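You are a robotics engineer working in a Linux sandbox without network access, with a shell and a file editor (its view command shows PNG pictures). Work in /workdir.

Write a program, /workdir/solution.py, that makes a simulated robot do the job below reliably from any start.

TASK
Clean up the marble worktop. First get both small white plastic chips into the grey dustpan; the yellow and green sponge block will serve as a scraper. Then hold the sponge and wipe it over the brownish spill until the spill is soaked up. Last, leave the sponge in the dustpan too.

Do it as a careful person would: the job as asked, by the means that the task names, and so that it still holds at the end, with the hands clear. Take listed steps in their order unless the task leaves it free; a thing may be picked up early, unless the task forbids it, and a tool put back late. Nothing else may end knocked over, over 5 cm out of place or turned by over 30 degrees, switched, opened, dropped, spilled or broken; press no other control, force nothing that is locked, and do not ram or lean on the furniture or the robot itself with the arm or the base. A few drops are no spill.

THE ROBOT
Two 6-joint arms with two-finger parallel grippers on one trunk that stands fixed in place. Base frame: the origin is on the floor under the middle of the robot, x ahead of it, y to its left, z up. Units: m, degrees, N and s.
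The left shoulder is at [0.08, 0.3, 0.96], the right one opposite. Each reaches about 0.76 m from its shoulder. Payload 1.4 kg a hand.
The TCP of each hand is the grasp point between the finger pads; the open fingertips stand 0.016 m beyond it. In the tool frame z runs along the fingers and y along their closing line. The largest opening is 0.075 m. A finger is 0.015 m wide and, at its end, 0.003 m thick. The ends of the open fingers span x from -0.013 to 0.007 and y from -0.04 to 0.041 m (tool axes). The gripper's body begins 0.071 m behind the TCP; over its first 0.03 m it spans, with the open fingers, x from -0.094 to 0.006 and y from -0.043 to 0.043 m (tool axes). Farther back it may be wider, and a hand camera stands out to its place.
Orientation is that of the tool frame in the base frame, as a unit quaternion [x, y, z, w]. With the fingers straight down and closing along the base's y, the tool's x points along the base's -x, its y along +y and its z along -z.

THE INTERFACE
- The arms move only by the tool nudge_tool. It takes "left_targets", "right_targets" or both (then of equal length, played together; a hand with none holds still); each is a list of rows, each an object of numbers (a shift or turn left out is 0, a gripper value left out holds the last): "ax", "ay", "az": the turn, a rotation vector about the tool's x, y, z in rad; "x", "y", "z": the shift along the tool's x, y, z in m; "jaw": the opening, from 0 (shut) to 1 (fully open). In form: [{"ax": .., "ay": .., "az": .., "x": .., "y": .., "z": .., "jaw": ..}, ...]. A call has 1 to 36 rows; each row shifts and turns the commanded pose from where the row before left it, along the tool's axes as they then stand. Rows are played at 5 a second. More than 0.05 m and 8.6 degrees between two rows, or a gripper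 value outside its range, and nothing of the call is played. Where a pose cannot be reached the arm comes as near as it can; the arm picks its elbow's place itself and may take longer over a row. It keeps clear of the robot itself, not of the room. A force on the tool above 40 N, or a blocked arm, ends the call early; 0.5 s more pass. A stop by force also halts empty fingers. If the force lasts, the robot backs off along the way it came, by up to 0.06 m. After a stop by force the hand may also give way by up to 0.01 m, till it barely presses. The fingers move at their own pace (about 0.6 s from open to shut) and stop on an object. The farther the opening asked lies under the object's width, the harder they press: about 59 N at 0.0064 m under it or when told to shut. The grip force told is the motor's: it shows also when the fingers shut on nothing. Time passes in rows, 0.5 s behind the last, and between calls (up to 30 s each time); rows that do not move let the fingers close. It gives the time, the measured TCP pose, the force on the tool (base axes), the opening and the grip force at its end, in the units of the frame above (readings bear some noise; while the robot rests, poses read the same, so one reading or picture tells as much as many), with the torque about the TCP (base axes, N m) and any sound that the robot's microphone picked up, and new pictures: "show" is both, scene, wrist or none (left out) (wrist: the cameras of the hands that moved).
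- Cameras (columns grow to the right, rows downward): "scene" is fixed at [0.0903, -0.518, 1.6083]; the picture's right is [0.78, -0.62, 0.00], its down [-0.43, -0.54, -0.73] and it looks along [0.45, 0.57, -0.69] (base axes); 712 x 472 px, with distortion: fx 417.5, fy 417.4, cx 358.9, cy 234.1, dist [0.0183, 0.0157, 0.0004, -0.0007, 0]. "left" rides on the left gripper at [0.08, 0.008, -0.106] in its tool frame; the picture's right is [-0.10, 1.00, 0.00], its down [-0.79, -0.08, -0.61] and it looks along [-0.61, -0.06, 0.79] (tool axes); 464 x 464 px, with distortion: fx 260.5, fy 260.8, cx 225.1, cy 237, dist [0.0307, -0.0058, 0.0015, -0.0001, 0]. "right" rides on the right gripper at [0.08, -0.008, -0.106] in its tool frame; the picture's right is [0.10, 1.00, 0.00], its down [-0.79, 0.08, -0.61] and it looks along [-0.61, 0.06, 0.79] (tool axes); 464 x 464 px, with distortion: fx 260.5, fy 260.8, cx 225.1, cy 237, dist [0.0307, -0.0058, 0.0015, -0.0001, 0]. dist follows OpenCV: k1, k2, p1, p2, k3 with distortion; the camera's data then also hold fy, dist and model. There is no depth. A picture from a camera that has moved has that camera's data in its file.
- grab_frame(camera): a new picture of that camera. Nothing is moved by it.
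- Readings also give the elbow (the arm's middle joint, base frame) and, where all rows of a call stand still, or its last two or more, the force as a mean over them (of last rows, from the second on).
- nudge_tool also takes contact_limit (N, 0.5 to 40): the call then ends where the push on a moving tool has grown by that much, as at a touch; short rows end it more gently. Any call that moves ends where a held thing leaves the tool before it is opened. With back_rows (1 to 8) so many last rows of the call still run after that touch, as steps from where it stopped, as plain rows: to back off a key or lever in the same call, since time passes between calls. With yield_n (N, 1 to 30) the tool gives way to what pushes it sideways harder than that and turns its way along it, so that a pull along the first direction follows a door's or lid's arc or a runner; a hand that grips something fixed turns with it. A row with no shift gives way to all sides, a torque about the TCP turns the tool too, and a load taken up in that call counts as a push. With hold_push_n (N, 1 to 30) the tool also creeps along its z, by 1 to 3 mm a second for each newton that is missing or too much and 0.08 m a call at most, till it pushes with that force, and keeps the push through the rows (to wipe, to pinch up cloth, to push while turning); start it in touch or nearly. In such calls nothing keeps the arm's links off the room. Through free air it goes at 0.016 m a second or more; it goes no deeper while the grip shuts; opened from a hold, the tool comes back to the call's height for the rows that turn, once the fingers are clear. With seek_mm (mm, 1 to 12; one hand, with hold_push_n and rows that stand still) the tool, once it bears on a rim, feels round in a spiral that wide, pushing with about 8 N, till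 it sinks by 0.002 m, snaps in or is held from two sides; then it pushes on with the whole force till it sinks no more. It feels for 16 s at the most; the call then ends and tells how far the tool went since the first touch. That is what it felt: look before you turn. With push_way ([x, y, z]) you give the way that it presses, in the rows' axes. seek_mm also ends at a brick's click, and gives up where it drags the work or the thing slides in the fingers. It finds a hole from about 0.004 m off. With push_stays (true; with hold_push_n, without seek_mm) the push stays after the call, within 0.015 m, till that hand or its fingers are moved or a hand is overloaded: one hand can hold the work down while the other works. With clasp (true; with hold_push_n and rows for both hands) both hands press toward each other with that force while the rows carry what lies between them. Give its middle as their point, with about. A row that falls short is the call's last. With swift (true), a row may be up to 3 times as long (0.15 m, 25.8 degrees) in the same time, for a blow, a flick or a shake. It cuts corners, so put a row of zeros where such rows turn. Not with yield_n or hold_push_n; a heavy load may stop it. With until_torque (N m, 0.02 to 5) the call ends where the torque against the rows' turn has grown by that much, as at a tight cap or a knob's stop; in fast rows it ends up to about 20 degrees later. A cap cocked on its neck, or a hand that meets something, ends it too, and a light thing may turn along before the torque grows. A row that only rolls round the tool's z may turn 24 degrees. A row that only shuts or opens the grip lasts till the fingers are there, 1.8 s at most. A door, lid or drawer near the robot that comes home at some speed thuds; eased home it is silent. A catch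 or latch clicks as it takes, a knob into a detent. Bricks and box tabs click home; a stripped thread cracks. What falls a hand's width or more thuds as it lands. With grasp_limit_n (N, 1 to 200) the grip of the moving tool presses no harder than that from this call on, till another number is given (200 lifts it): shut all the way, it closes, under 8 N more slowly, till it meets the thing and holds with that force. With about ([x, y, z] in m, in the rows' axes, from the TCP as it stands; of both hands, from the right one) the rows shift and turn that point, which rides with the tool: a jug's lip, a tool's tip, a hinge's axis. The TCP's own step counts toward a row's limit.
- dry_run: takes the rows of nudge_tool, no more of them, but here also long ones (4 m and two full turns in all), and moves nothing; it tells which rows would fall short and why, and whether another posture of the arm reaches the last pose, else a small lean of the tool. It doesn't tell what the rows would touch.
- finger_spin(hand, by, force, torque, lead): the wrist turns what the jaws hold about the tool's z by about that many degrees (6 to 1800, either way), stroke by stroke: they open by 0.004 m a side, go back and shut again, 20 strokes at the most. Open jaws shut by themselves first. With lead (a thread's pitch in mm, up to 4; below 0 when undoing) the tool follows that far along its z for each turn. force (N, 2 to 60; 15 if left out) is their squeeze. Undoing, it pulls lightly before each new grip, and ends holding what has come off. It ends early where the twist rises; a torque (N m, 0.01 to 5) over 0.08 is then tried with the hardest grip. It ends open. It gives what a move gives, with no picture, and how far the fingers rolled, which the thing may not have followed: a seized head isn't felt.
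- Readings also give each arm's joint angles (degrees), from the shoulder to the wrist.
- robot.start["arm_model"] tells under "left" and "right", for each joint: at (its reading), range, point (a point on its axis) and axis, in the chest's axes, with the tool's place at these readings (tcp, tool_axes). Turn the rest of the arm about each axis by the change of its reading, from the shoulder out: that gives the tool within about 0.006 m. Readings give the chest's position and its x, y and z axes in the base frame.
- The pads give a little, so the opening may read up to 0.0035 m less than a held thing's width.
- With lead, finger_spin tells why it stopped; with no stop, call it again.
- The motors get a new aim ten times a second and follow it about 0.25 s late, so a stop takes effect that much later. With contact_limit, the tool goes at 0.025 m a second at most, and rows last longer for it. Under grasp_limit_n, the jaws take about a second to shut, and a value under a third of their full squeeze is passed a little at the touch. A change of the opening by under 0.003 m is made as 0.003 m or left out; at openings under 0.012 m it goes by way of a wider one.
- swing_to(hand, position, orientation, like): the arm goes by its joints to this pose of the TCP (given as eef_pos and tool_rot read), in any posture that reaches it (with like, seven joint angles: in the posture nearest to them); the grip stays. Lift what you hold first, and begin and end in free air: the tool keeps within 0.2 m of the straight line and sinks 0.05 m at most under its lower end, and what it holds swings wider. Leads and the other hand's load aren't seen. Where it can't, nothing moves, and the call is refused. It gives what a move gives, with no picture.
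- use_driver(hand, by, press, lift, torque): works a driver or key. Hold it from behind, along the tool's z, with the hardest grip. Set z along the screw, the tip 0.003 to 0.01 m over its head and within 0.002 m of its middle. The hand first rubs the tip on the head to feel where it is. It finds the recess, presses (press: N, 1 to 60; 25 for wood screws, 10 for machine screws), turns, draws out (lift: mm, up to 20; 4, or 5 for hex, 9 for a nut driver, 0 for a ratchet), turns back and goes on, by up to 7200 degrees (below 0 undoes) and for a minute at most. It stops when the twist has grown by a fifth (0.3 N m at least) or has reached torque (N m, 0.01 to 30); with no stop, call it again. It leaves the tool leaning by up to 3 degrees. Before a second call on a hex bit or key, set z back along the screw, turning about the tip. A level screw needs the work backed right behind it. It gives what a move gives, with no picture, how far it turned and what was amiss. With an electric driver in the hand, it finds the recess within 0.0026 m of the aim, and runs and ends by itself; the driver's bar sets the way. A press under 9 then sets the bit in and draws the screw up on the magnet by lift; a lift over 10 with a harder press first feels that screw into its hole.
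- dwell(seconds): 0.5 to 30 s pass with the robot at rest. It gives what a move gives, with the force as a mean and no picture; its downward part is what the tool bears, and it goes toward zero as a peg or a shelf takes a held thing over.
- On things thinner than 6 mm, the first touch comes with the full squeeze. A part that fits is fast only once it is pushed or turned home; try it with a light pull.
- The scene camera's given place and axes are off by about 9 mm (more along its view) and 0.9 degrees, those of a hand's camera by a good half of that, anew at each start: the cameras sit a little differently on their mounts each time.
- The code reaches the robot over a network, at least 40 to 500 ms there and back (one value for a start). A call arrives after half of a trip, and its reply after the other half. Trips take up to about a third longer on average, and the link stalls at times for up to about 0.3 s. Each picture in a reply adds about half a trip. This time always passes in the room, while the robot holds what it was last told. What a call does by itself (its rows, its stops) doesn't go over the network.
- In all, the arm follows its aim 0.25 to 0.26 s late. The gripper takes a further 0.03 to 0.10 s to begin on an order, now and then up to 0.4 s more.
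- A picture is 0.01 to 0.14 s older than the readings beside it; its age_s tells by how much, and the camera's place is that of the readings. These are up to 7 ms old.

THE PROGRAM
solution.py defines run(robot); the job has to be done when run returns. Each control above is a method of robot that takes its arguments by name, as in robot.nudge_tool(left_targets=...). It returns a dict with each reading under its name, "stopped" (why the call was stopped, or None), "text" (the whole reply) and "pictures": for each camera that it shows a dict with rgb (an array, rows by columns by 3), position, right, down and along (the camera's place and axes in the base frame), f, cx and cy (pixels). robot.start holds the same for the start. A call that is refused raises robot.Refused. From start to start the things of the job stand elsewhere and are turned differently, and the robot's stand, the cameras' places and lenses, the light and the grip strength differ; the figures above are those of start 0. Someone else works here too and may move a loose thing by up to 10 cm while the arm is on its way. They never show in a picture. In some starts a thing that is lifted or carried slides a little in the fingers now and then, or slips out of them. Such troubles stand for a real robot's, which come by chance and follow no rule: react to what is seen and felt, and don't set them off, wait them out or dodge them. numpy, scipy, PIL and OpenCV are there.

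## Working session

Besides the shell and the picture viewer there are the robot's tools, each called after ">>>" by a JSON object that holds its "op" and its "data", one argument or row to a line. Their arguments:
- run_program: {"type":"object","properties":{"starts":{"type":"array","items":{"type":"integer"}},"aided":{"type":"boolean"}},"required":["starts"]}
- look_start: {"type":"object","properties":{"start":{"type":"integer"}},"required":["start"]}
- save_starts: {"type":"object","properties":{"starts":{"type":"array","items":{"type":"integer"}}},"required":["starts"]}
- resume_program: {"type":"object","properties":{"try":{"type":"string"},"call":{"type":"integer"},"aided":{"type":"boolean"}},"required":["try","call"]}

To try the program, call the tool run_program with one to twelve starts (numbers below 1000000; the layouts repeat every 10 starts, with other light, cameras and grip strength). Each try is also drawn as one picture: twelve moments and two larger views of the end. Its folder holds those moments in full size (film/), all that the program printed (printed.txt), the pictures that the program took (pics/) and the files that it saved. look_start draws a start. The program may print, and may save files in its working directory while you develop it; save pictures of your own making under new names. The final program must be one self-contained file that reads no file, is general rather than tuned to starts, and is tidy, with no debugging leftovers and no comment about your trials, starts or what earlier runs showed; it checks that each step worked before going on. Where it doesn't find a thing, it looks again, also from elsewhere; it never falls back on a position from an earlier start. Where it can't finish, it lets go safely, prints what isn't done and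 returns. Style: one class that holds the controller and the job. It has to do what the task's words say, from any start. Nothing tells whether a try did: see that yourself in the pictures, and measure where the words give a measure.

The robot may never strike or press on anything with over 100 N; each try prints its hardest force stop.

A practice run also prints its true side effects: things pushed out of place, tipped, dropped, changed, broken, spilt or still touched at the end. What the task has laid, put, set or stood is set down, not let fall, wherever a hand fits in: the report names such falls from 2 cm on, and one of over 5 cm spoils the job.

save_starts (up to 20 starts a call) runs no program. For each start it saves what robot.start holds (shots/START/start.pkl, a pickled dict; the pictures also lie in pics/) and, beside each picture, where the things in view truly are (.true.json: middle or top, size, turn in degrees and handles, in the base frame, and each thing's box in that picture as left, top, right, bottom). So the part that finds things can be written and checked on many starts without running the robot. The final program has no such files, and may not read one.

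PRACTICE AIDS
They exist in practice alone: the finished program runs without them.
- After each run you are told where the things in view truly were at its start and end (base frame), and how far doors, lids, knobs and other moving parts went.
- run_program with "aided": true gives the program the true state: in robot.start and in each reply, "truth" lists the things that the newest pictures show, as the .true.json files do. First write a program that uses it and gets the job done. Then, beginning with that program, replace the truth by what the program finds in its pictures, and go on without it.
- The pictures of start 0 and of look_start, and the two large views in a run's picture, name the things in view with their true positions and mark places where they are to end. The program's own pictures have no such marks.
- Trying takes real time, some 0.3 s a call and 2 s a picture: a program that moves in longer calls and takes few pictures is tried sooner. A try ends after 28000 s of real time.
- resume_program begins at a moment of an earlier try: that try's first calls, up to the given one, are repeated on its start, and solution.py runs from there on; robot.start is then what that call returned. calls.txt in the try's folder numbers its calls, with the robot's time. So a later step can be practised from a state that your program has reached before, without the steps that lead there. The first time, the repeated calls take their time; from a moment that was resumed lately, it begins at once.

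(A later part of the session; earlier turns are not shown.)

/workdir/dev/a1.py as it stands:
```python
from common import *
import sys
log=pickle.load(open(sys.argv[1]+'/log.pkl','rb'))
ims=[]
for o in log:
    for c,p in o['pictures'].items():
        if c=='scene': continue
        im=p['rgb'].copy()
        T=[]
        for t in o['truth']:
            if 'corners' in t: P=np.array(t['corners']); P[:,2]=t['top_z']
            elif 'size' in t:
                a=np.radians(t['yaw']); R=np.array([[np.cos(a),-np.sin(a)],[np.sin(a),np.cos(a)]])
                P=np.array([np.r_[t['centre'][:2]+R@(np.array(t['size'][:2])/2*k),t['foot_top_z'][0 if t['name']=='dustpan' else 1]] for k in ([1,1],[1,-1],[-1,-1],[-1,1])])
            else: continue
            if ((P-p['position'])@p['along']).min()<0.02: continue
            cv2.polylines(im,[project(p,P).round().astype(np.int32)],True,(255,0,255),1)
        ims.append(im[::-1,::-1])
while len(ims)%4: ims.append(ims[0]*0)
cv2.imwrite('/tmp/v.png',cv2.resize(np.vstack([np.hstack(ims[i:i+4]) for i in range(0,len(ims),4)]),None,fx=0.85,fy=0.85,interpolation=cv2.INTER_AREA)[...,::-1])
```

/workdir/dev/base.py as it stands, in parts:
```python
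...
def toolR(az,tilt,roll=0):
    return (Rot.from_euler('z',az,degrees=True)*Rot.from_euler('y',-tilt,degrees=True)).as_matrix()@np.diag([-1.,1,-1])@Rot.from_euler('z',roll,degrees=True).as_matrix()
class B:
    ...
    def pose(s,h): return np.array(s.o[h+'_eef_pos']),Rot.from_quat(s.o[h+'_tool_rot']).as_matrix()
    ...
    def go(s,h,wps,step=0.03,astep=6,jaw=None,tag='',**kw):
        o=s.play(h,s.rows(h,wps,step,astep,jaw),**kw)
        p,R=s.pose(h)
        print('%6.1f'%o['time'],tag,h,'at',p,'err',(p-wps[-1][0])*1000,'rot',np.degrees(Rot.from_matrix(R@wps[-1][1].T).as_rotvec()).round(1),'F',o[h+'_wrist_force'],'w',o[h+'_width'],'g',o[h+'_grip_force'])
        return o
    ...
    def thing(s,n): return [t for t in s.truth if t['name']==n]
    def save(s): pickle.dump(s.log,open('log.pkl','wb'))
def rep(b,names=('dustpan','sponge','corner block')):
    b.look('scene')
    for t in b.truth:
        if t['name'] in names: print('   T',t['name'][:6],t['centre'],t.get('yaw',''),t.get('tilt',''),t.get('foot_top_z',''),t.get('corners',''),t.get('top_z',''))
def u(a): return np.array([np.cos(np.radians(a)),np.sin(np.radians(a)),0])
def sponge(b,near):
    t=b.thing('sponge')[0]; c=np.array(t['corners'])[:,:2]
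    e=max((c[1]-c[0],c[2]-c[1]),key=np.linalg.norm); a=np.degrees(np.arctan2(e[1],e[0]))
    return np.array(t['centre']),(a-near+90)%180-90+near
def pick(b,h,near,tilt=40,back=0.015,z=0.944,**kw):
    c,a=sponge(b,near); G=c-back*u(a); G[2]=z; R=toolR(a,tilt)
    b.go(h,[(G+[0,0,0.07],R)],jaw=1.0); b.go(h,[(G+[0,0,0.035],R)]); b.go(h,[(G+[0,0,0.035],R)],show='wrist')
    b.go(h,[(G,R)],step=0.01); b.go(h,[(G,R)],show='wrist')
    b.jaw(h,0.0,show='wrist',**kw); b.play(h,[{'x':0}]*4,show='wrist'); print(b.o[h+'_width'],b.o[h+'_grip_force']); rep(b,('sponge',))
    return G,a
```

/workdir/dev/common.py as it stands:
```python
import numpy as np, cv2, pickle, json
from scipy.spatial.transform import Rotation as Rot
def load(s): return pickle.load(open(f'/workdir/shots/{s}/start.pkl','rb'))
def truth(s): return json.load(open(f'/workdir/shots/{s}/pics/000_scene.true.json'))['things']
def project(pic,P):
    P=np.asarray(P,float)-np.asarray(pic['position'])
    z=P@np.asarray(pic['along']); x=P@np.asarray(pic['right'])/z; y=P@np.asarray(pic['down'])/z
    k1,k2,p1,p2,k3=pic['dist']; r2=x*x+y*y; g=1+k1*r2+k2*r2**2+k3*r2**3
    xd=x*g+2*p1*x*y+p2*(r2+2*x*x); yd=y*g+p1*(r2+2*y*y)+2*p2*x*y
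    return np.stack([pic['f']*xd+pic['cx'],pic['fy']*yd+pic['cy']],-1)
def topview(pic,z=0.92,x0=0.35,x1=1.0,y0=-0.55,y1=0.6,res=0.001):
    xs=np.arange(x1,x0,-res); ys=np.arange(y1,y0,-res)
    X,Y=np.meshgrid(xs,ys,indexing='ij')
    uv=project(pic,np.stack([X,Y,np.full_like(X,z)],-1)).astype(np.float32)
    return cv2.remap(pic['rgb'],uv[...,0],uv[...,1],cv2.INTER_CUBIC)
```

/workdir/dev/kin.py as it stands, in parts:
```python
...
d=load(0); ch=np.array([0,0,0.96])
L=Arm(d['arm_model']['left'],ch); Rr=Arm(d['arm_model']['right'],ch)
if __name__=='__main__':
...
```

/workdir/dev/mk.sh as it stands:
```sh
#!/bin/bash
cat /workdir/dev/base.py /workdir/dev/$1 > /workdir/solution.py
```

View /tmp/v.png

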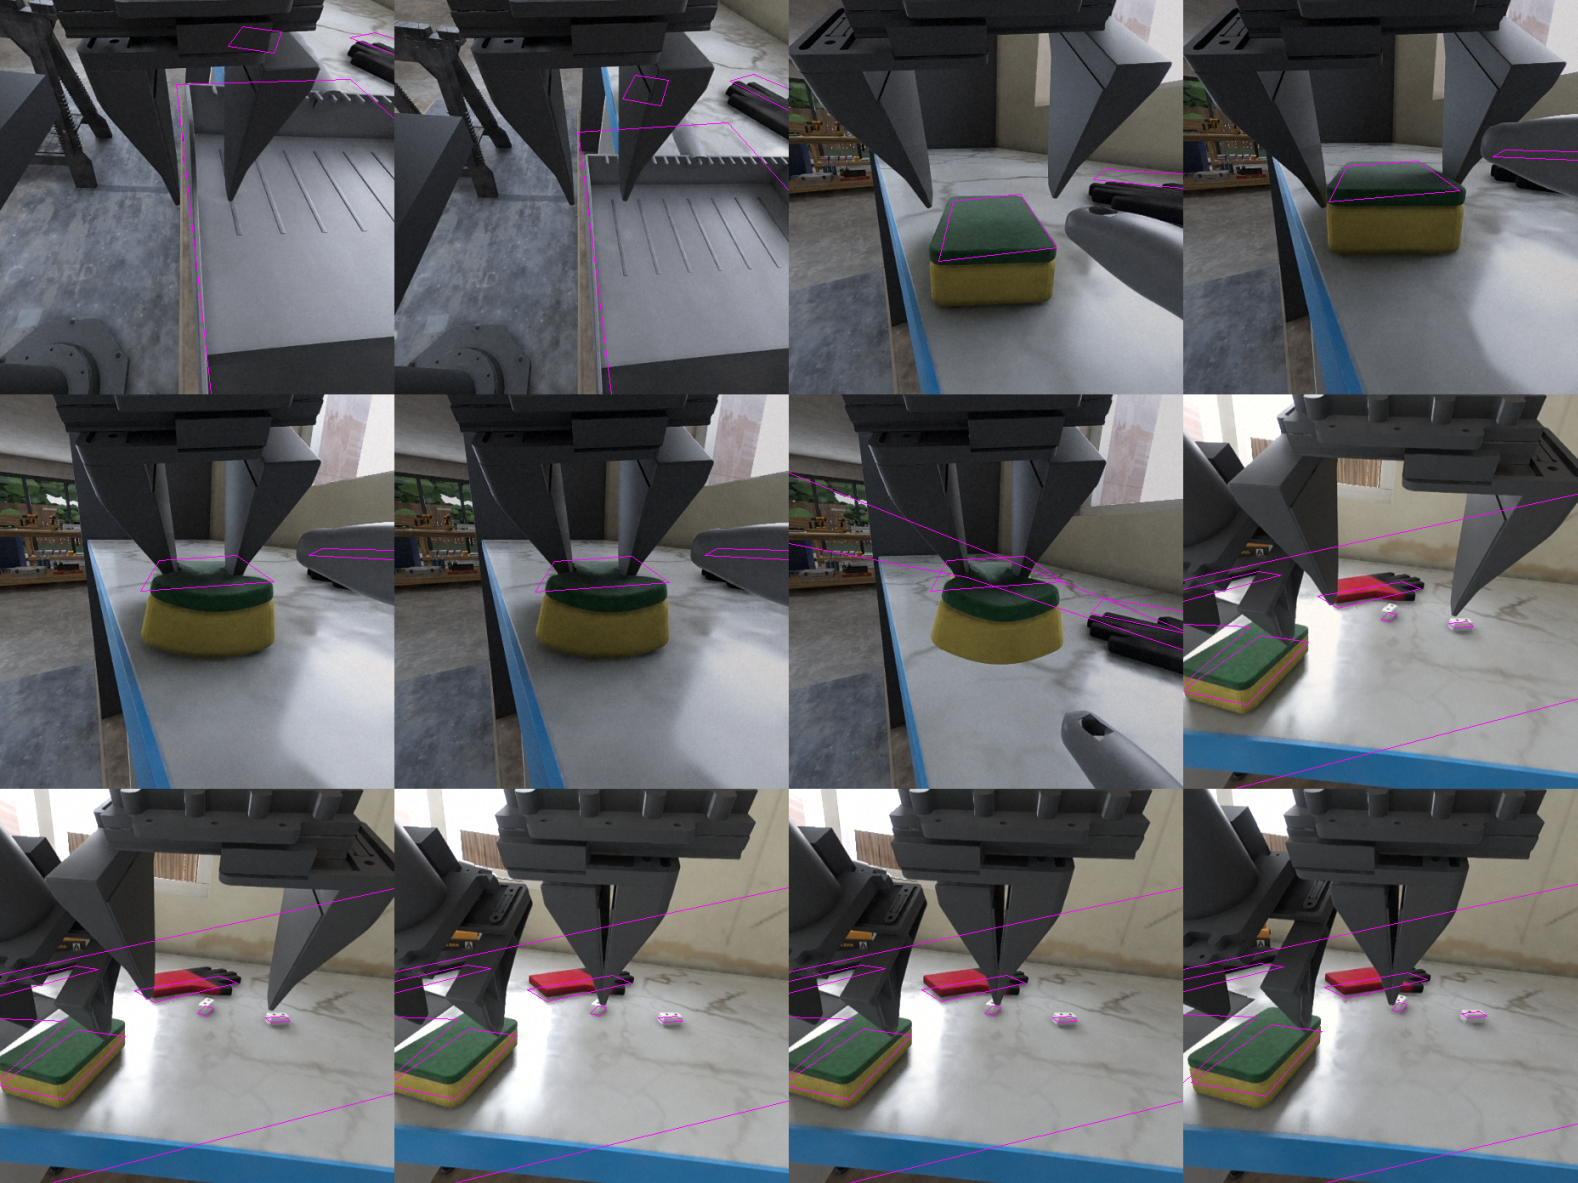

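```bash
cd /workdir
cat >> dev/base.py <<'EOF'
class Arm:
    def __init__(s,m,chest=np.array([0,0,0.96])):
        idx=[0,1,3,4,5,6]
        s.at=np.radians(np.array(m['at'])[idx]); s.axis=np.array(m['axis'])[idx]; s.axis/=np.linalg.norm(s.axis,axis=1)[:,None]
        s.pt=np.array(m['point'])[idx]+chest; s.rng=np.radians(np.array(m['range'])[idx])
        s.tcp=np.array(m['tcp'])+chest; s.R=np.array(m['tool_axes']).T
    def fk(s,q):
        R=np.eye(3); t=np.zeros(3); A=[];P=[]
        for a,p,d in zip(s.axis,s.pt,q-s.at):
            A.append(R@a); P.append(R@p+t)
            Rj=Rot.from_rotvec(a*d).as_matrix()
            t=R@(p-Rj@p)+t; R=R@Rj
        return R@s.tcp+t,R@s.R,np.array(A),np.array(P)
    def ik(s,p,R,q=None,n=60,margin=0.03):
        q=(s.at if q is None else q).copy()
        for i in range(n):
            t,Rt,A,P=s.fk(q)
            e=np.r_[p-t,0.3*Rot.from_matrix(R@Rt.T).as_rotvec()]
            if np.linalg.norm(e)<1e-4: break
            J=np.vstack([np.cross(A,t-P).T,0.3*A.T])
            dq=J.T@np.linalg.solve(J@J.T+1e-4*np.eye(6),e)
            dq*=min(1,0.4/np.abs(dq).max())
            q=np.clip(q+dq,s.rng[:,0]+margin,s.rng[:,1]-margin)
        return q,np.linalg.norm(e)
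import pickle as _pk
MODEL=__MODEL__
ARM={h:Arm(MODEL[h]) for h in MODEL}
def travel(b,h,p,R,**kw):
    A=ARM[h]; q0,_=A.ik(*b.pose(h)); q1,e=A.ik(np.array(p,float),R)
    if e>1e-3: print('  UNREACHABLE',p,e)
    n=int(np.degrees(np.abs(q1-q0)).max()/8)+1
    return b.go(h,[A.fk(q0+(q1-q0)*k/n)[:2] for k in range(1,n+1)],step=0.04,astep=8,**kw)
EOF
python3 - <<'EOF'
import pickle
d=pickle.load(open('/workdir/shots/0/start.pkl','rb'))
s=open('/workdir/dev/base.py').read().replace('__MODEL__',repr(d['arm_model']))
open('/workdir/dev/base.py','w').write(s)
EOF
grep -n '' runs/004_start5/calls.txt | sed -n 40,48p
cat > dev/e4.py <<'EOF'
def run(robot):
    b=B(robot); rep(b)
    h='left'; p,R=b.pose(h)
    b.go(h,[(p+[-0.04,0.02,0.07],toolR(-15,35))]); travel(b,h,[0.42,0.33,1.08],toolR(0,30)); rep(b)
    h='right'
    G,a=pick(b,h,0,tilt=42,back=0.02,z=0.942,grasp_limit_n=12)
    b.go(h,[(G+[0,0,0.04],toolR(a,42))],show='wrist'); rep(b,('sponge',))
    c,_=sponge(b,0); p,R=b.pose(h); off=R.T@(c-p); print('off',off)
    def T(c,az,z=0.939):
        R=toolR(az,42); return np.r_[c[:2],z]-R@off,R
    ch=min(b.thing('corner block'),key=lambda t:-t['centre'][1]); c=np.array(ch['centre'])
    d=u(112); st=c-0.06*d-0.015*u(22)
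    b.go(h,[T(st,22,0.985)]); b.go(h,[T(st,22)],step=0.01); b.go(h,[T(st,22)],show='wrist'); rep(b)
    for k in (0.08,0.16,0.19,0.22,0.25,0.28,0.32):
        b.go(h,[T(st+k*d,22)],step=0.01,show='wrist'); rep(b)
    b.save()
EOF
dev/mk.sh e4.py
```

```text
40:40 49.7 s grab_frame
41:41 51.9 s nudge_tool
42:42 52.0 s grab_frame
43:43 53.0 s nudge_tool
44:44 53.7 s nudge_tool
45:45 53.8 s grab_frame
46:46 55.4 s nudge_tool
47:47 56.2 s nudge_tool
48:48 57.0 s nudge_tool
```

>>> {"op": "resume_program", "data": {
  "try": "004_start5",
  "call": 45,
  "aided": true
}}

```text
start 5: the program ran to its end; ended at 91 s after 32 calls; force stops 0; side effects: grout sponge tipped; dustpan was pushed out of place; grout sponge is still touched; picture: runs/005_start5/film.png
truly, at the start (base frame, m): corner block middle [0.661, -0.21, 0.928], turned -22.0 degrees; dustpan middle [0.628, -0.01, 0.952], turned -180.0 degrees; corner block middle [0.644, -0.325, 0.928], turned -76.0 degrees; sponge middle [0.496, 0.407, 0.936]
truly, at the end (base frame, m): corner block middle [0.559, 0.032, 0.931], turned 25.0 degrees; dustpan middle [0.504, 0.183, 0.952], turned -85.0 degrees; corner block middle [0.644, -0.325, 0.928], turned -76.0 degrees; sponge middle [0.554, 0.004, 0.953]; work glove middle [0.781, 0.137, 0.929]; work glove middle [0.78, -0.18, 0.929]; work glove middle [0.746, 0.373, 0.929]
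, 0.928] 32.0 0 [0.92, 0.936]  
   T dustpa [0.507, 0.173, 0.952] -88.0 0 [0.92, 0.984]  
   T corner [0.644, -0.325, 0.928] -76.0 0 [0.92, 0.936]  
   T sponge [0.613, -0.119, 0.952]    [[0.58, -0.151, 0.923], [0.662, -0.11, 0.933], [0.647, -0.084, 0.946], [0.564, -0.127, 0.97]] 0.985
  83.8  right at [ 0.5767 -0.1089  0.9449] err [ 5.9471 -3.3318 14.5746] rot [ 0.5 -2.3 -0.4] F [9.8, -4.9, 4.9] w 0.0224 g 9.1
   T corner [0.601, -0.08, 0.928] 31.0 0 [0.92, 0.936]  
   T dustpa [0.507, 0.173, 0.952] -88.0 0 [0.92, 0.984]  
   T corner [0.644, -0.325, 0.928] -76.0 0 [0.92, 0.936]  
   T sponge [0.605, -0.103, 0.952]    [[0.572, -0.136, 0.923], [0.654, -0.095, 0.933], [0.638, -0.068, 0.972], [0.556, -0.11, 0.971]] 0.985
  85.4  right at [ 0.5647 -0.0851  0.9446] err [ 5.1853 -7.3473 14.2746] rot [-0.3 -2.2 -1.4] F [5.7, -6.9, 11.4] w 0.0221 g 7.6
   T corner [0.592, -0.059, 0.928] 30.0 0 [0.92, 0.936]  
   T dustpa [0.507, 0.173, 0.952] -88.0 0 [0.92, 0.984]  
   T corner [0.644, -0.325, 0.928] -76.0 0 [0.92, 0.936]  
   T sponge [0.594, -0.083, 0.952]    [[0.561, -0.114, 0.924], [0.643, -0.076, 0.933], [0.629, -0.048, 0.971], [0.545, -0.088, 0.97]] 0.985
  87.1  right at [ 0.5434 -0.0467  0.9435] err [-4.8765  3.2372 13.1746] rot [ 1.5 -0.7  0.1] F [0.0, -10.3, 11.2] w 0.0208 g 9.4
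   T corner [0.575, -0.021, 0.928] 30.0 0 [0.92, 0.936]  
   T dustpa [0.507, 0.173, 0.952] -88.0 0 [0.92, 0.984]  
   T corner [0.644, -0.325, 0.928] -76.0 0 [0.92, 0.936]  
   T sponge [0.575, -0.046, 0.952]    [[0.542, -0.077, 0.923], [0.624, -0.039, 0.933], [0.609, -0.011, 0.971], [0.526, -0.053, 0.971]] 0.985
  88.4  right at [ 0.536  -0.03    0.9431] err [-1.0383 -7.8784 12.7746] rot [-0.3 -1.1 -1.1] F [-1.6, -12.5, 12.4] w 0.0205 g 8.9
   T corner [0.57, -0.009, 0.929] 24.0 7 [0.92, 0.938]  
   T dustpa [0.507, 0.173, 0.952] -88.0 0 [0.92, 0.984]  
   T corner [0.644, -0.325, 0.928] -76.0 0 [0.92, 0.936]  
   T sponge [0.568, -0.032, 0.952]    [[0.534, -0.063, 0.924], [0.618, -0.029, 0.934], [0.604, 0.002, 0.97], [0.519, -0.036, 0.971]] 0.986
  90.7  right at [0.5197 0.0083 0.9431] err [-2.354  -6.6657 12.7746] rot [-0.3 -0.6 -1.3] F [0.1, -13.2, 14.9] w 0.0195 g 9.1
   T corner [0.559, 0.032, 0.931] 25.0 81 [0.921, 0.941]  
   T dustpa [0.504, 0.183, 0.952] -85.0 0 [0.92, 0.984]  
   T corner [0.644, -0.325, 0.928] -76.0 0 [0.92, 0.936]  
   T sponge [0.554, 0.004, 0.953]    [[0.519, -0.026, 0.924], [0.603, 0.007, 0.934], [0.59, 0.038, 0.971], [0.505, 0.0, 0.971]] 0.986
```

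```bash
cd /workdir/runs/005_start5; grep -v -e 'T corner' -e 'T dust' printed.txt | cut -c1-170 | head -22; cd /workdir/dev; python3 -c "
from common import *
log=pickle.load(open('../runs/005_start5/log.pkl','rb'))
w=[o['pictures']['right']['rgb'][::-1,::-1][100:400,50:400] for o in log if 'right' in o['pictures']]
s=[o['pictures']['scene']['rgb'][150:450,100:450] for o in log if 'scene' in o['pictures']]
ims=[w[i] for i in (1,3,4,5,6,-4,-2,-1)]+[s[i] for i in (3,4,5,-1)]
cv2.imwrite('/tmp/v.png',np.vstack([np.hstack(ims[i:i+4]) for i in range(0,len(ims),4)])[...,::-1])
"
```

```text
   T sponge [0.509, -0.077, 0.936]    [[0.548, -0.115, 0.949], [0.558, -0.056, 0.923], [0.47, -0.04, 0.923], [0.459, -0.099, 0.937]] 0.952
  55.1  left at [ 0.464  -0.0461  1.0364] err [ 3.7 -1.3 12.3] rot [-1.4 -1.8  0. ] F [-8.2, 9.1, -6.5] w 0.0749 g 0.0
  58.5  left at [0.4225 0.3287 1.0788] err [ 2.5006 -1.2999 -1.1992] rot [0.6 0.3 0. ] F [5.7, -0.1, 3.5] w 0.0749 g 0.0
   T sponge [0.509, -0.077, 0.936]    [[0.548, -0.115, 0.949], [0.558, -0.056, 0.923], [0.47, -0.04, 0.923], [0.459, -0.099, 0.937]] 0.952
  61.2  right at [ 0.4886 -0.075   1.0123] err [-0.7226 -1.5777  0.3   ] rot [ 0.1 -0.1  0.3] F [-8.1, -6.3, -3.4] w 0.0749 g 0.1
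  62.2  right at [ 0.492  -0.0726  0.9834] err [2.6774 0.8223 6.4   ] rot [ 0.4 -0.4  0. ] F [-0.2, 0.6, 3.1] w 0.0749 g 0.0
  63.0  right at [ 0.491  -0.0723  0.9764] err [ 1.6774  1.1223 -0.6   ] rot [ 0.  -0.3 -0.1] F [1.0, 0.6, 2.7] w 0.0749 g 0.0
  64.4  right at [ 0.4903 -0.0713  0.946 ] err [0.9774 2.1223 4.    ] rot [ 0.6 -0.9 -0.2] F [-0.8, -0.8, 2.4] w 0.0749 g 0.2
  65.1  right at [ 0.4907 -0.0724  0.9452] err [1.3774 1.0223 3.2   ] rot [ 0.6 -0.7 -0.3] F [-3.9, -2.8, 1.0] w 0.0749 g 0.0
jaw right 0.0 0.0257 8.3 F [-1.0, -0.3, 1.2] [ 0.4906 -0.0721  0.9441]
0.0257 8.6
   T sponge [0.519, -0.078, 0.952]    [[0.566, -0.095, 0.933], [0.566, -0.064, 0.972], [0.475, -0.058, 0.97], [0.474, -0.09, 0.934]] 0.985
  71.7  right at [ 0.4837 -0.0764  0.9683] err [ -5.6226  -2.9777 -13.7   ] rot [-1.5  2.2  0.2] F [-7.2, -5.2, -3.0] w 0.0257 g 8.0
   T sponge [0.513, -0.082, 0.976]    [[0.558, -0.1, 0.954], [0.561, -0.068, 0.992], [0.469, -0.062, 0.995], [0.467, -0.095, 0.949]] 1.01
off [-0.0278 -0.0006  0.0133]
  74.2  right at [ 0.6415 -0.2844  0.9792] err [-0.4281 -2.6669  2.8746] rot [-0.3 -0.3 -0.5] F [-13.6, 2.2, -5.3] w 0.0257 g 8.0
  75.7  right at [ 0.6458 -0.2831  0.9464] err [ 3.8719 -1.3669 16.0746] rot [ 0.4 -1.6  0. ] F [3.0, -1.4, 5.5] w 0.0257 g 8.1
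  76.6  right at [ 0.6456 -0.283   0.9455] err [ 3.6719 -1.2669 15.1746] rot [ 0.3 -1.9 -0. ] F [7.1, -2.2, 9.2] w 0.0257 g 7.9
   T sponge [0.67, -0.269, 0.952]    [[0.637, -0.302, 0.933], [0.718, -0.259, 0.971], [0.702, -0.233, 0.933], [0.621, -0.278, 0.932]] 0.985
  79.2  right at [ 0.636  -0.2461  0.9461] err [ 24.0404 -38.5416  15.7746] rot [-4.9 -6.  -5. ] F [-2.0, -6.4, 7.2] w 0.0224 g 8.3
   T sponge [0.662, -0.238, 0.953]    [[0.629, -0.271, 0.925], [0.712, -0.234, 0.935], [0.697, -0.204, 0.972], [0.612, -0.24, 0.969]] 0.987
  82.5  right at [ 0.5851 -0.1252  0.9455] err [ 3.1089  8.1837 15.1746] rot [ 2.4 -2.1  0.2] F [9.5, -3.9, 7.8] w 0.0224 g 9.1
```

View /tmp/v.png

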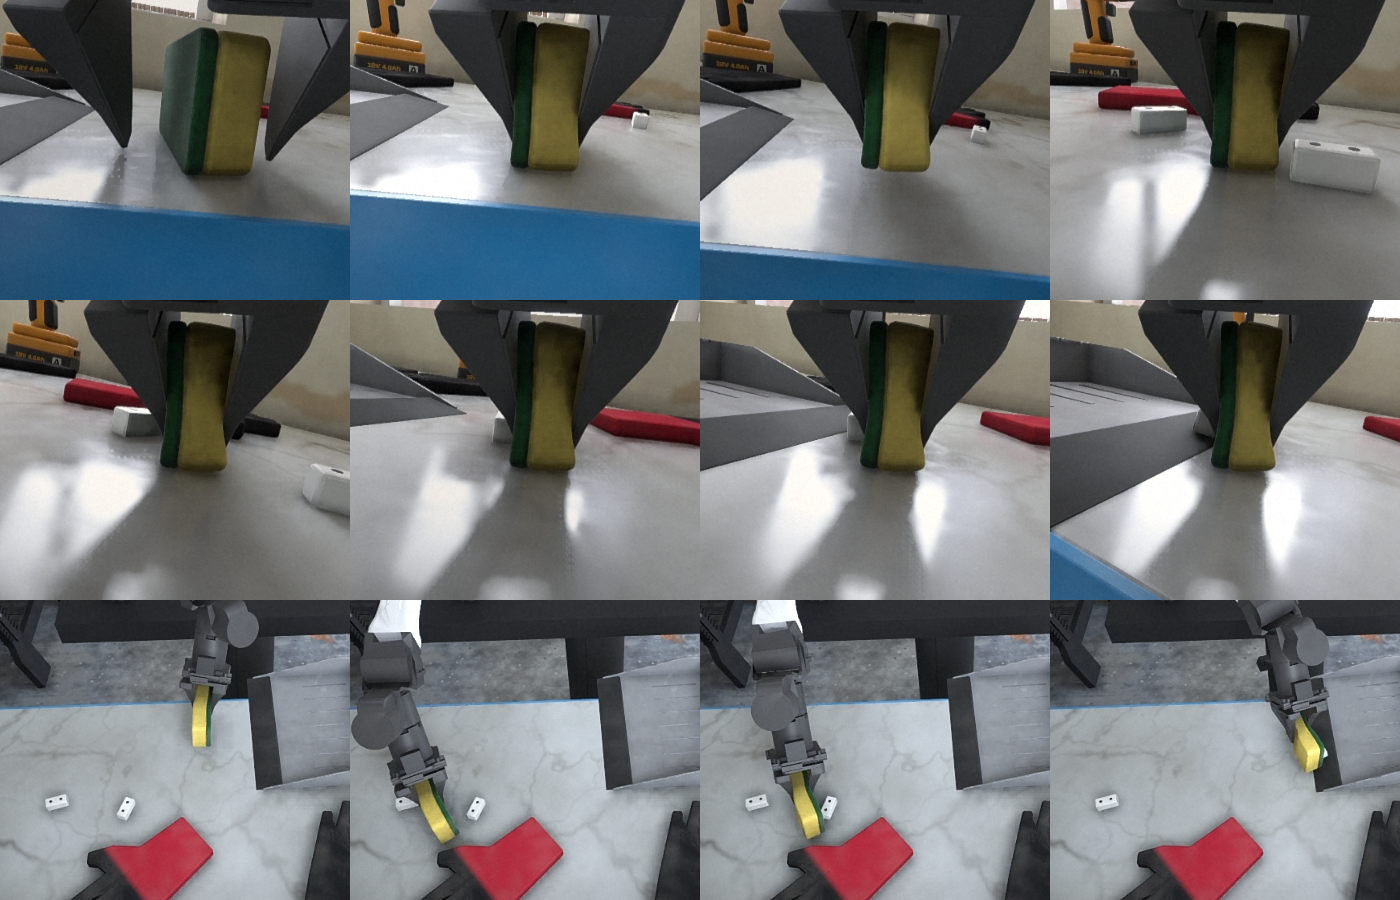

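```bash
cd /workdir
cd dev; python3 -c "
from common import *
tiles=[];ft=[]
for s in range(20):
    d=load(s); p=d['pictures']['scene']; T=truth(s)
    row=[]
    for t in T:
        if t['name']=='corner block' and 'box' in t:
            b=t['box']; c=np.array([(b[0]+b[2])/2,(b[1]+b[3])/2])
            tiles.append(cv2.resize(cv2.getRectSubPix(p['rgb'],(40,40),tuple(c)),None,fx=3.6,fy=3.6,interpolation=cv2.INTER_CUBIC))
    if s<10:
      for h in ('left','right'):
        q=d['pictures'][h]; R=Rot.from_quat(d[h+'_tool_rot']).as_matrix()
        im=cv2.resize(q['rgb'][175:245,125:335],None,fx=1.37,fy=1.37)
        for y in (-0.0375,0.0375):
            uv=project(q,d[h+'_eef_pos']+R@[0,y,0.016]); cv2.circle(im,tuple(((uv-[125,175])*1.37).round().astype(int)),2,(255,0,255),-1)
        ft.append(im)
while len(tiles)%10: tiles.append(tiles[0]*0)
A=np.vstack([np.hstack(tiles[i:i+10]) for i in range(0,len(tiles),10)])
B=np.vstack([np.hstack(ft[i:i+5]) for i in range(0,20,5)])
cv2.imwrite('/tmp/v.png',np.vstack([A,B[:,:1440]])[...,::-1])
"
```

```text
(no output)
```

View /tmp/v.png

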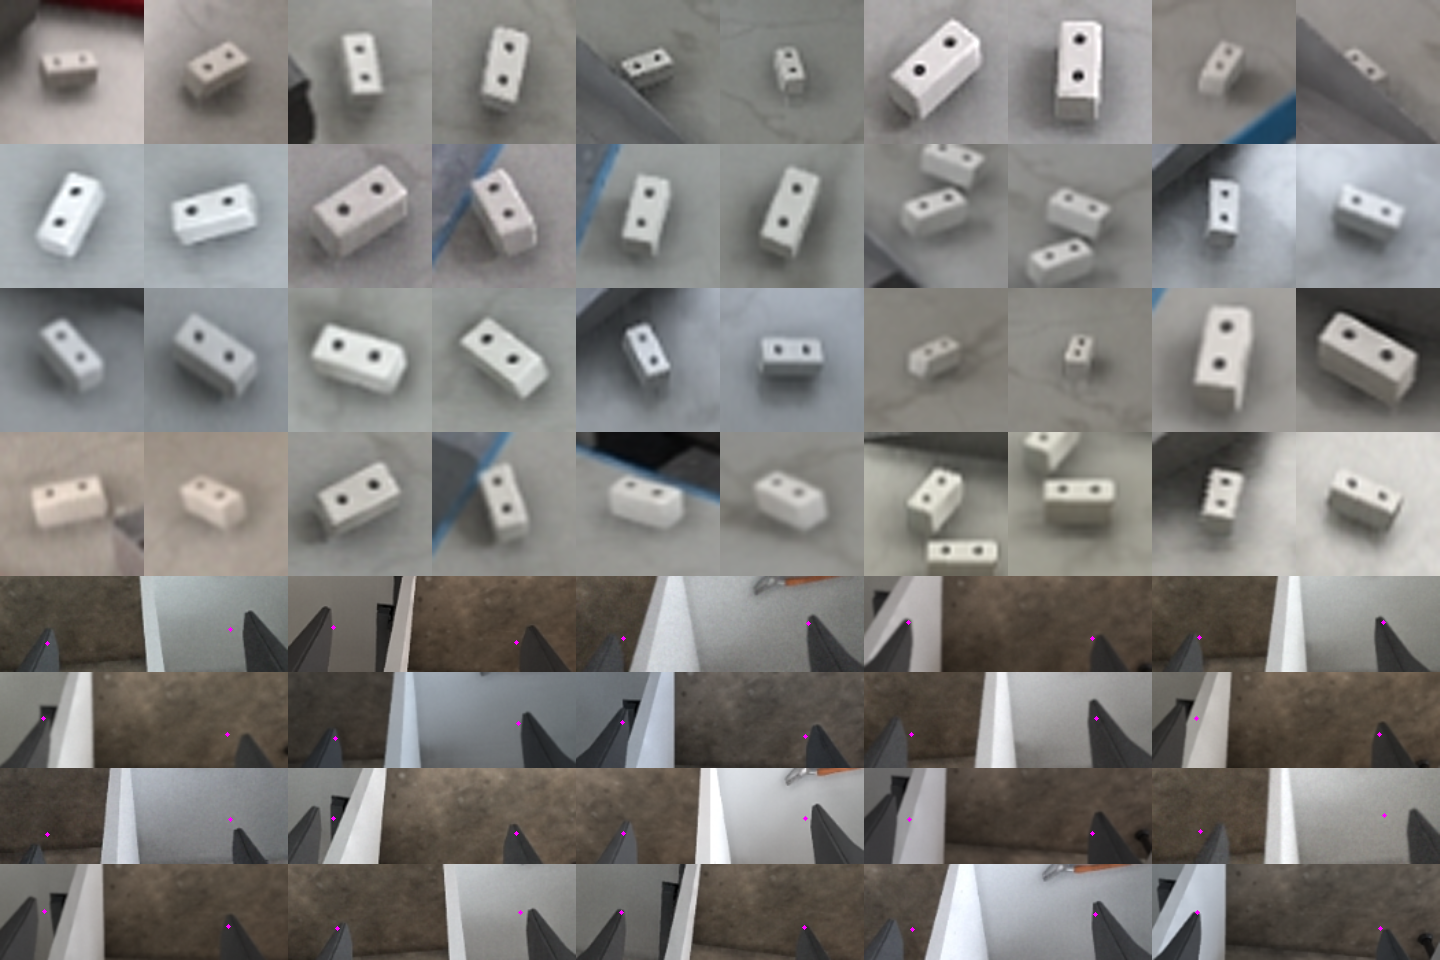

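>>> {"op": "save_starts", "data": {
  "starts": [20,21,22,23,24,25,26,27,28,29,30,31,32,33,34,35,36,37,38,39]
}}

```text
shots/20: start.pkl, pics/000_scene.true.json, pics/000_right.true.json, pics/000_left.true.json
shots/21: start.pkl, pics/000_scene.true.json, pics/000_right.true.json, pics/000_left.true.json
shots/22: start.pkl, pics/000_scene.true.json, pics/000_right.true.json, pics/000_left.true.json
shots/23: start.pkl, pics/000_scene.true.json, pics/000_right.true.json, pics/000_left.true.json
shots/24: start.pkl, pics/000_scene.true.json, pics/000_right.true.json, pics/000_left.true.json
shots/25: start.pkl, pics/000_scene.true.json, pics/000_right.true.json, pics/000_left.true.json
shots/26: start.pkl, pics/000_scene.true.json, pics/000_right.true.json, pics/000_left.true.json
shots/27: start.pkl, pics/000_scene.true.json, pics/000_right.true.json, pics/000_left.true.json
shots/28: start.pkl, pics/000_scene.true.json, pics/000_right.true.json, pics/000_left.true.json
shots/29: start.pkl, pics/000_scene.true.json, pics/000_right.true.json, pics/000_left.true.json
shots/30: start.pkl, pics/000_scene.true.json, pics/000_right.true.json, pics/000_left.true.json
shots/31: start.pkl, pics/000_scene.true.json, pics/000_right.true.json, pics/000_left.true.json
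shots/32: start.pkl, pics/000_scene.true.json, pics/000_right.true.json, pics/000_left.true.json
shots/33: start.pkl, pics/000_scene.true.json, pics/000_right.true.json, pics/000_left.true.json
shots/34: start.pkl, pics/000_scene.true.json, pics/000_right.true.json, pics/000_left.true.json
shots/35: start.pkl, pics/000_scene.true.json, pics/000_right.true.json, pics/000_left.true.json
shots/36: start.pkl, pics/000_scene.true.json, pics/000_right.true.json, pics/000_left.true.json
shots/37: start.pkl, pics/000_scene.true.json, pics/000_right.true.json, pics/000_left.true.json
shots/38: start.pkl, pics/000_scene.true.json, pics/000_right.true.json, pics/000_left.true.json
shots/39: start.pkl, pics/000_scene.true.json, pics/000_right.true.json, pics/000_left.true.json
```

>>> {"op": "save_starts", "data": {
  "starts": [40,41,42,43,44,45,46,47,48,49,50,51,52,53,54,55,56,57,58,59]
}}

```text
shots/40: start.pkl, pics/000_scene.true.json, pics/000_right.true.json, pics/000_left.true.json
shots/41: start.pkl, pics/000_scene.true.json, pics/000_right.true.json, pics/000_left.true.json
shots/42: start.pkl, pics/000_scene.true.json, pics/000_right.true.json, pics/000_left.true.json
shots/43: start.pkl, pics/000_scene.true.json, pics/000_right.true.json, pics/000_left.true.json
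shots/44: start.pkl, pics/000_scene.true.json, pics/000_right.true.json, pics/000_left.true.json
shots/45: start.pkl, pics/000_scene.true.json, pics/000_right.true.json, pics/000_left.true.json
shots/46: start.pkl, pics/000_scene.true.json, pics/000_right.true.json, pics/000_left.true.json
shots/47: start.pkl, pics/000_scene.true.json, pics/000_right.true.json, pics/000_left.true.json
shots/48: start.pkl, pics/000_scene.true.json, pics/000_right.true.json, pics/000_left.true.json
shots/49: start.pkl, pics/000_scene.true.json, pics/000_right.true.json, pics/000_left.true.json
shots/50: start.pkl, pics/000_scene.true.json, pics/000_right.true.json, pics/000_left.true.json
shots/51: start.pkl, pics/000_scene.true.json, pics/000_right.true.json, pics/000_left.true.json
shots/52: start.pkl, pics/000_scene.true.json, pics/000_right.true.json, pics/000_left.true.json
shots/53: start.pkl, pics/000_scene.true.json, pics/000_right.true.json, pics/000_left.true.json
shots/54: start.pkl, pics/000_scene.true.json, pics/000_right.true.json, pics/000_left.true.json
shots/55: start.pkl, pics/000_scene.true.json, pics/000_right.true.json, pics/000_left.true.json
shots/56: start.pkl, pics/000_scene.true.json, pics/000_right.true.json, pics/000_left.true.json
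shots/57: start.pkl, pics/000_scene.true.json, pics/000_right.true.json, pics/000_left.true.json
shots/58: start.pkl, pics/000_scene.true.json, pics/000_right.true.json, pics/000_left.true.json
shots/59: start.pkl, pics/000_scene.true.json, pics/000_right.true.json, pics/000_left.true.json
```

```bash
cd /workdir/dev && cat > p_head.py <<'EOF'
"""Clean the worktop: scrape both chips into the dustpan, wipe up the spill, stow the sponge.

The dustpan opens toward the worktop's edge, so the left hand turns it to face the chips.
The sponge goes to the right hand by way of the worktop, and that hand scrapes the chips in.
The left hand then puts the dustpan back, wipes up the spill and lays the sponge in the pan.

Lengths are in metres and angles in degrees, in the base frame. A tool attitude is an azimuth
(the compass direction that the fingers point to) and a tilt (forward from straight down).
"""
import cv2
import numpy as np
from scipy.optimize import least_squares
from scipy.spatial.transform import Rotation

TOP = 0.92                                   # height of the worktop
SPONGE = np.array([0.096, 0.066, 0.032])     # length, width, height
PAD = 0.008                                  # thickness of the sponge's green layer
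CHIP = np.array([0.034, 0.016, 0.016])
PAN_HALF_DEPTH, PAN_HALF_WIDTH = 0.11, 0.122
PAN_LIP, PAN_WALL, PAN_HANDLE = 0.041, 0.046, 0.233
MAP_X, MAP_Y, CELL = (0.34, 0.90), (-0.60, 0.66), 0.002   # the top view's extent and cell size
UP = np.array([0.0, 0.0, 1.0])


def heading(angle):
    """Level unit vector of a compass direction."""
    angle = np.radians(angle)
    return np.stack([np.cos(angle), np.sin(angle), 0 * angle], -1)


def bearing(vector):
    return np.degrees(np.arctan2(vector[..., 1], vector[..., 0]))


def nearest_turn(angle, to, period=180):
    """The equivalent of an angle that lies nearest to another."""
    return (angle - to + period / 2) % period - period / 2 + to


def placed(points, x, y, yaw):
    """Points of a thing's own frame in the base frame, for one pose or arrays of poses."""
    x, y, yaw = (np.asarray(v, float)[..., None] for v in (x, y, np.radians(yaw)))
    a, b, h = np.asarray(points, float).T
    return np.stack(np.broadcast_arrays(x + a * np.cos(yaw) - b * np.sin(yaw),
                                        y + a * np.sin(yaw) + b * np.cos(yaw), TOP + h), -1)


def rounded_box(length, width, low, high, radius=0.006):
    """Outline points of an upright box with rounded corners."""
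    ring = [np.sign(heading(q + 45)) * [length / 2 - radius, width / 2 - radius, 0] + radius * heading(q + a)
            for q in (0, 90, 180, 270) for a in (0, 30, 60, 90)]
    return np.vstack([np.array(ring) + h * UP for h in (low, high)])


def project(cam, points):
    rel = np.asarray(points, float) - cam["position"]
    depth = np.maximum(rel @ cam["along"], 1e-3)
    x, y = rel @ cam["right"] / depth, rel @ cam["down"] / depth
    k1, k2, p1, p2, k3 = cam["dist"]
    r2 = np.minimum(x * x + y * y, 3.0)
    gain = 1 + r2 * (k1 + r2 * (k2 + r2 * k3))
    u = x * gain + 2 * p1 * x * y + p2 * (r2 + 2 * x * x)
    v = y * gain + p1 * (r2 + 2 * y * y) + 2 * p2 * x * y
    return np.stack([cam["f"] * u + cam["cx"], cam["fy"] * v + cam["cy"]], -1)


def cast(cam, pixels, z):
    """Where the rays through these pixels meet a level plane."""
    matrix = np.array([[cam["f"], 0, cam["cx"]], [0, cam["fy"], cam["cy"]], [0, 0, 1]])
    flat = cv2.undistortPoints(np.asarray(pixels, float).reshape(-1, 1, 2), matrix, np.asarray(cam["dist"]))[:, 0]
    rays = flat[:, :1] * cam["right"] + flat[:, 1:] * cam["down"] + cam["along"]
    return cam["position"] + rays * (z - cam["position"][2]) / np.minimum(rays[:, 2:], -1e-3)


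def sample(image, pixels):
    """Image values at fractional pixels of any array shape; NaN outside the image."""
    pixels = np.asarray(pixels, np.float32)
    flat = pixels.reshape(-1, 2)
    rows = np.resize(flat, (len(flat) // 1024 + 1, 1024, 2))
    values = cv2.remap(image, rows, None, cv2.INTER_LINEAR, borderValue=(np.nan,) * 4)
    return values.reshape(-1, *image.shape[2:])[:len(flat)].reshape(pixels.shape[:-1] + image.shape[2:])


def moved_camera(cam, shift, turn, pivot):
    """The camera after a turn (rotation vector, rad) about a point, and a shift."""
    rot = Rotation.from_rotvec(turn).as_matrix()
    axes = {name: rot @ cam[name] for name in ("right", "down", "along")}
    return {**cam, **axes, "position": pivot + rot @ (cam["position"] - pivot) + shift}


def log_colours(cam):
    return np.log(cam["rgb"].astype(np.float32) + 8)


def blobs(mask, least):
    """Masks of the connected patches with at least so many pixels, the largest first."""
    count, labels, stats, _ = cv2.connectedComponentsWithStats(mask.astype(np.uint8))
    order = sorted(range(1, count), key=lambda i: -stats[i, cv2.CC_STAT_AREA])
    return [labels == i for i in order if stats[i, cv2.CC_STAT_AREA] >= least]


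def morph(mask, operation, size):
    disc = cv2.getStructuringElement(cv2.MORPH_ELLIPSE, (size, size))
    return cv2.morphologyEx(mask.astype(np.uint8), operation, disc) > 0

EOF
cat > t1.py <<'EOF'
from p_head import *
from common import load,truth
GRID=np.stack(np.meshgrid(np.arange(*MAP_X,CELL),np.arange(*MAP_Y,CELL),[TOP],indexing='ij'),-1)[:,:,0]
tiles=[]
for s in range(60):
    p=load(s)['pictures']['scene']; L=log_colours(p)
    top=sample(L,project(p,GRID))
    sel=(GRID[...,0]>0.52)&(GRID[...,0]<0.66)
    m=top[sel]; m=m[np.isfinite(m[:,0])]; m=m[m.mean(1)>np.median(m.mean(1))]
    w=np.median(m-m.mean(1,keepdims=True),0)
    T=truth(s); out=[]
    for t in T:
        if t['name']=='corner block' and 'box' in t:
            b=t['box']; c=cast(p,[(b[0]+b[2])/2,(b[1]+b[3])/2],0.928)[0]; out.append(((c-t['centre'])[:2]*1000).round())
        if t['name']=='sponge' and 'box' in t:
            b=t['box']; c=cast(p,[(b[0]+b[2])/2,(b[1]+b[3])/2],0.936)[0]; out.append(((c-t['centre'])[:2]*1000).round())
    if s<24: print(s,w.round(2),*out)
    im=np.nan_to_num(np.exp(top-w)-8).clip(0,255).astype(np.uint8)[::-1,::-1][70:250,70:520]
    tiles.append(cv2.resize(im,None,fx=0.7,fy=0.7,interpolation=cv2.INTER_AREA))
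cv2.imwrite('/tmp/v.png',np.vstack([np.hstack(tiles[i:i+5]) for i in range(10,60,5)])[...,::-1])
EOF
python3 t1.py
```

```text
0 [ 0.04 -0.   -0.03] [15. 15.] [16. 12.] [ 5. 32.]
1 [ 0.    0.01 -0.01] [ 3. -4.] [ 4. -4.] [ -1. -13.]
2 [-0.01  0.01 -0.  ] [-14.   2.] [-15.   3.] [-11.  -4.]
3 [ 0.   -0.01  0.  ] [-1. -6.] [-1. -5.] [  4. -15.]
4 [ 0.02 -0.   -0.02] [-22.  11.] [-22.   2.] [-13.  -1.]
5 [-0.03  0.01  0.03] [4. 7.] [6. 9.] [ 6. -4.]
6 [ 0.   -0.01  0.01] [6. 5.] [4. 7.] [ 6. 27.]
7 [-0.02  0.01  0.  ] [-27.  26.] [-24.  21.] [-25.  56.]
8 [-0.    0.    0.01] [ 5. 13.] [ 7. 13.] [-2. 14.]
9 [-0.04 -0.    0.04] [-3.  1.] [-3.  2.] [-6.  6.]
10 [-0.03  0.    0.03] [-16.   2.] [-15.   5.] [-17.  -6.]
11 [-0.02  0.01  0.01] [12. -7.] [12. -6.] [ 22. -14.]
12 [-0.04  0.    0.04] [-12.  -4.] [-12.  -5.] [-6.  0.]
13 [ 0.02  0.01 -0.02] [ 11. -15.] [ 12. -14.] [ 4. -2.]
14 [ 0.01  0.   -0.01] [ 5. -5.] [ 7. -4.] [4. 3.]
15 [ 0.06  0.   -0.06] [ -5. -26.] [ -6. -31.] [-0. -8.]
16 [ 0.01  0.01 -0.02] [-2. -1.] [-6.  1.] [-3.  8.]
17 [ 0.01  0.01 -0.01] [11. 24.] [10. 26.] [11.  9.]
18 [ 0.02  0.02 -0.04] [-4.  3.] [-4.  3.] [-9.  9.]
19 [ 0.02  0.01 -0.03] [ 4. 10.] [3. 8.] [-0.  6.]
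20 [ 0.    0.01 -0.01] [11.  3.] [12.  6.] [15. -3.]
21 [ 0.01 -0.01 -0.  ] [ 3. -0.] [ 1. -1.] [2. 5.]
22 [ 0.03 -0.01 -0.02] [ 9. 19.] [10. 21.] [ 2. 20.]
23 [-0.02  0.    0.01] [ 5. -1.] [5. 2.] [-4. -1.]
```

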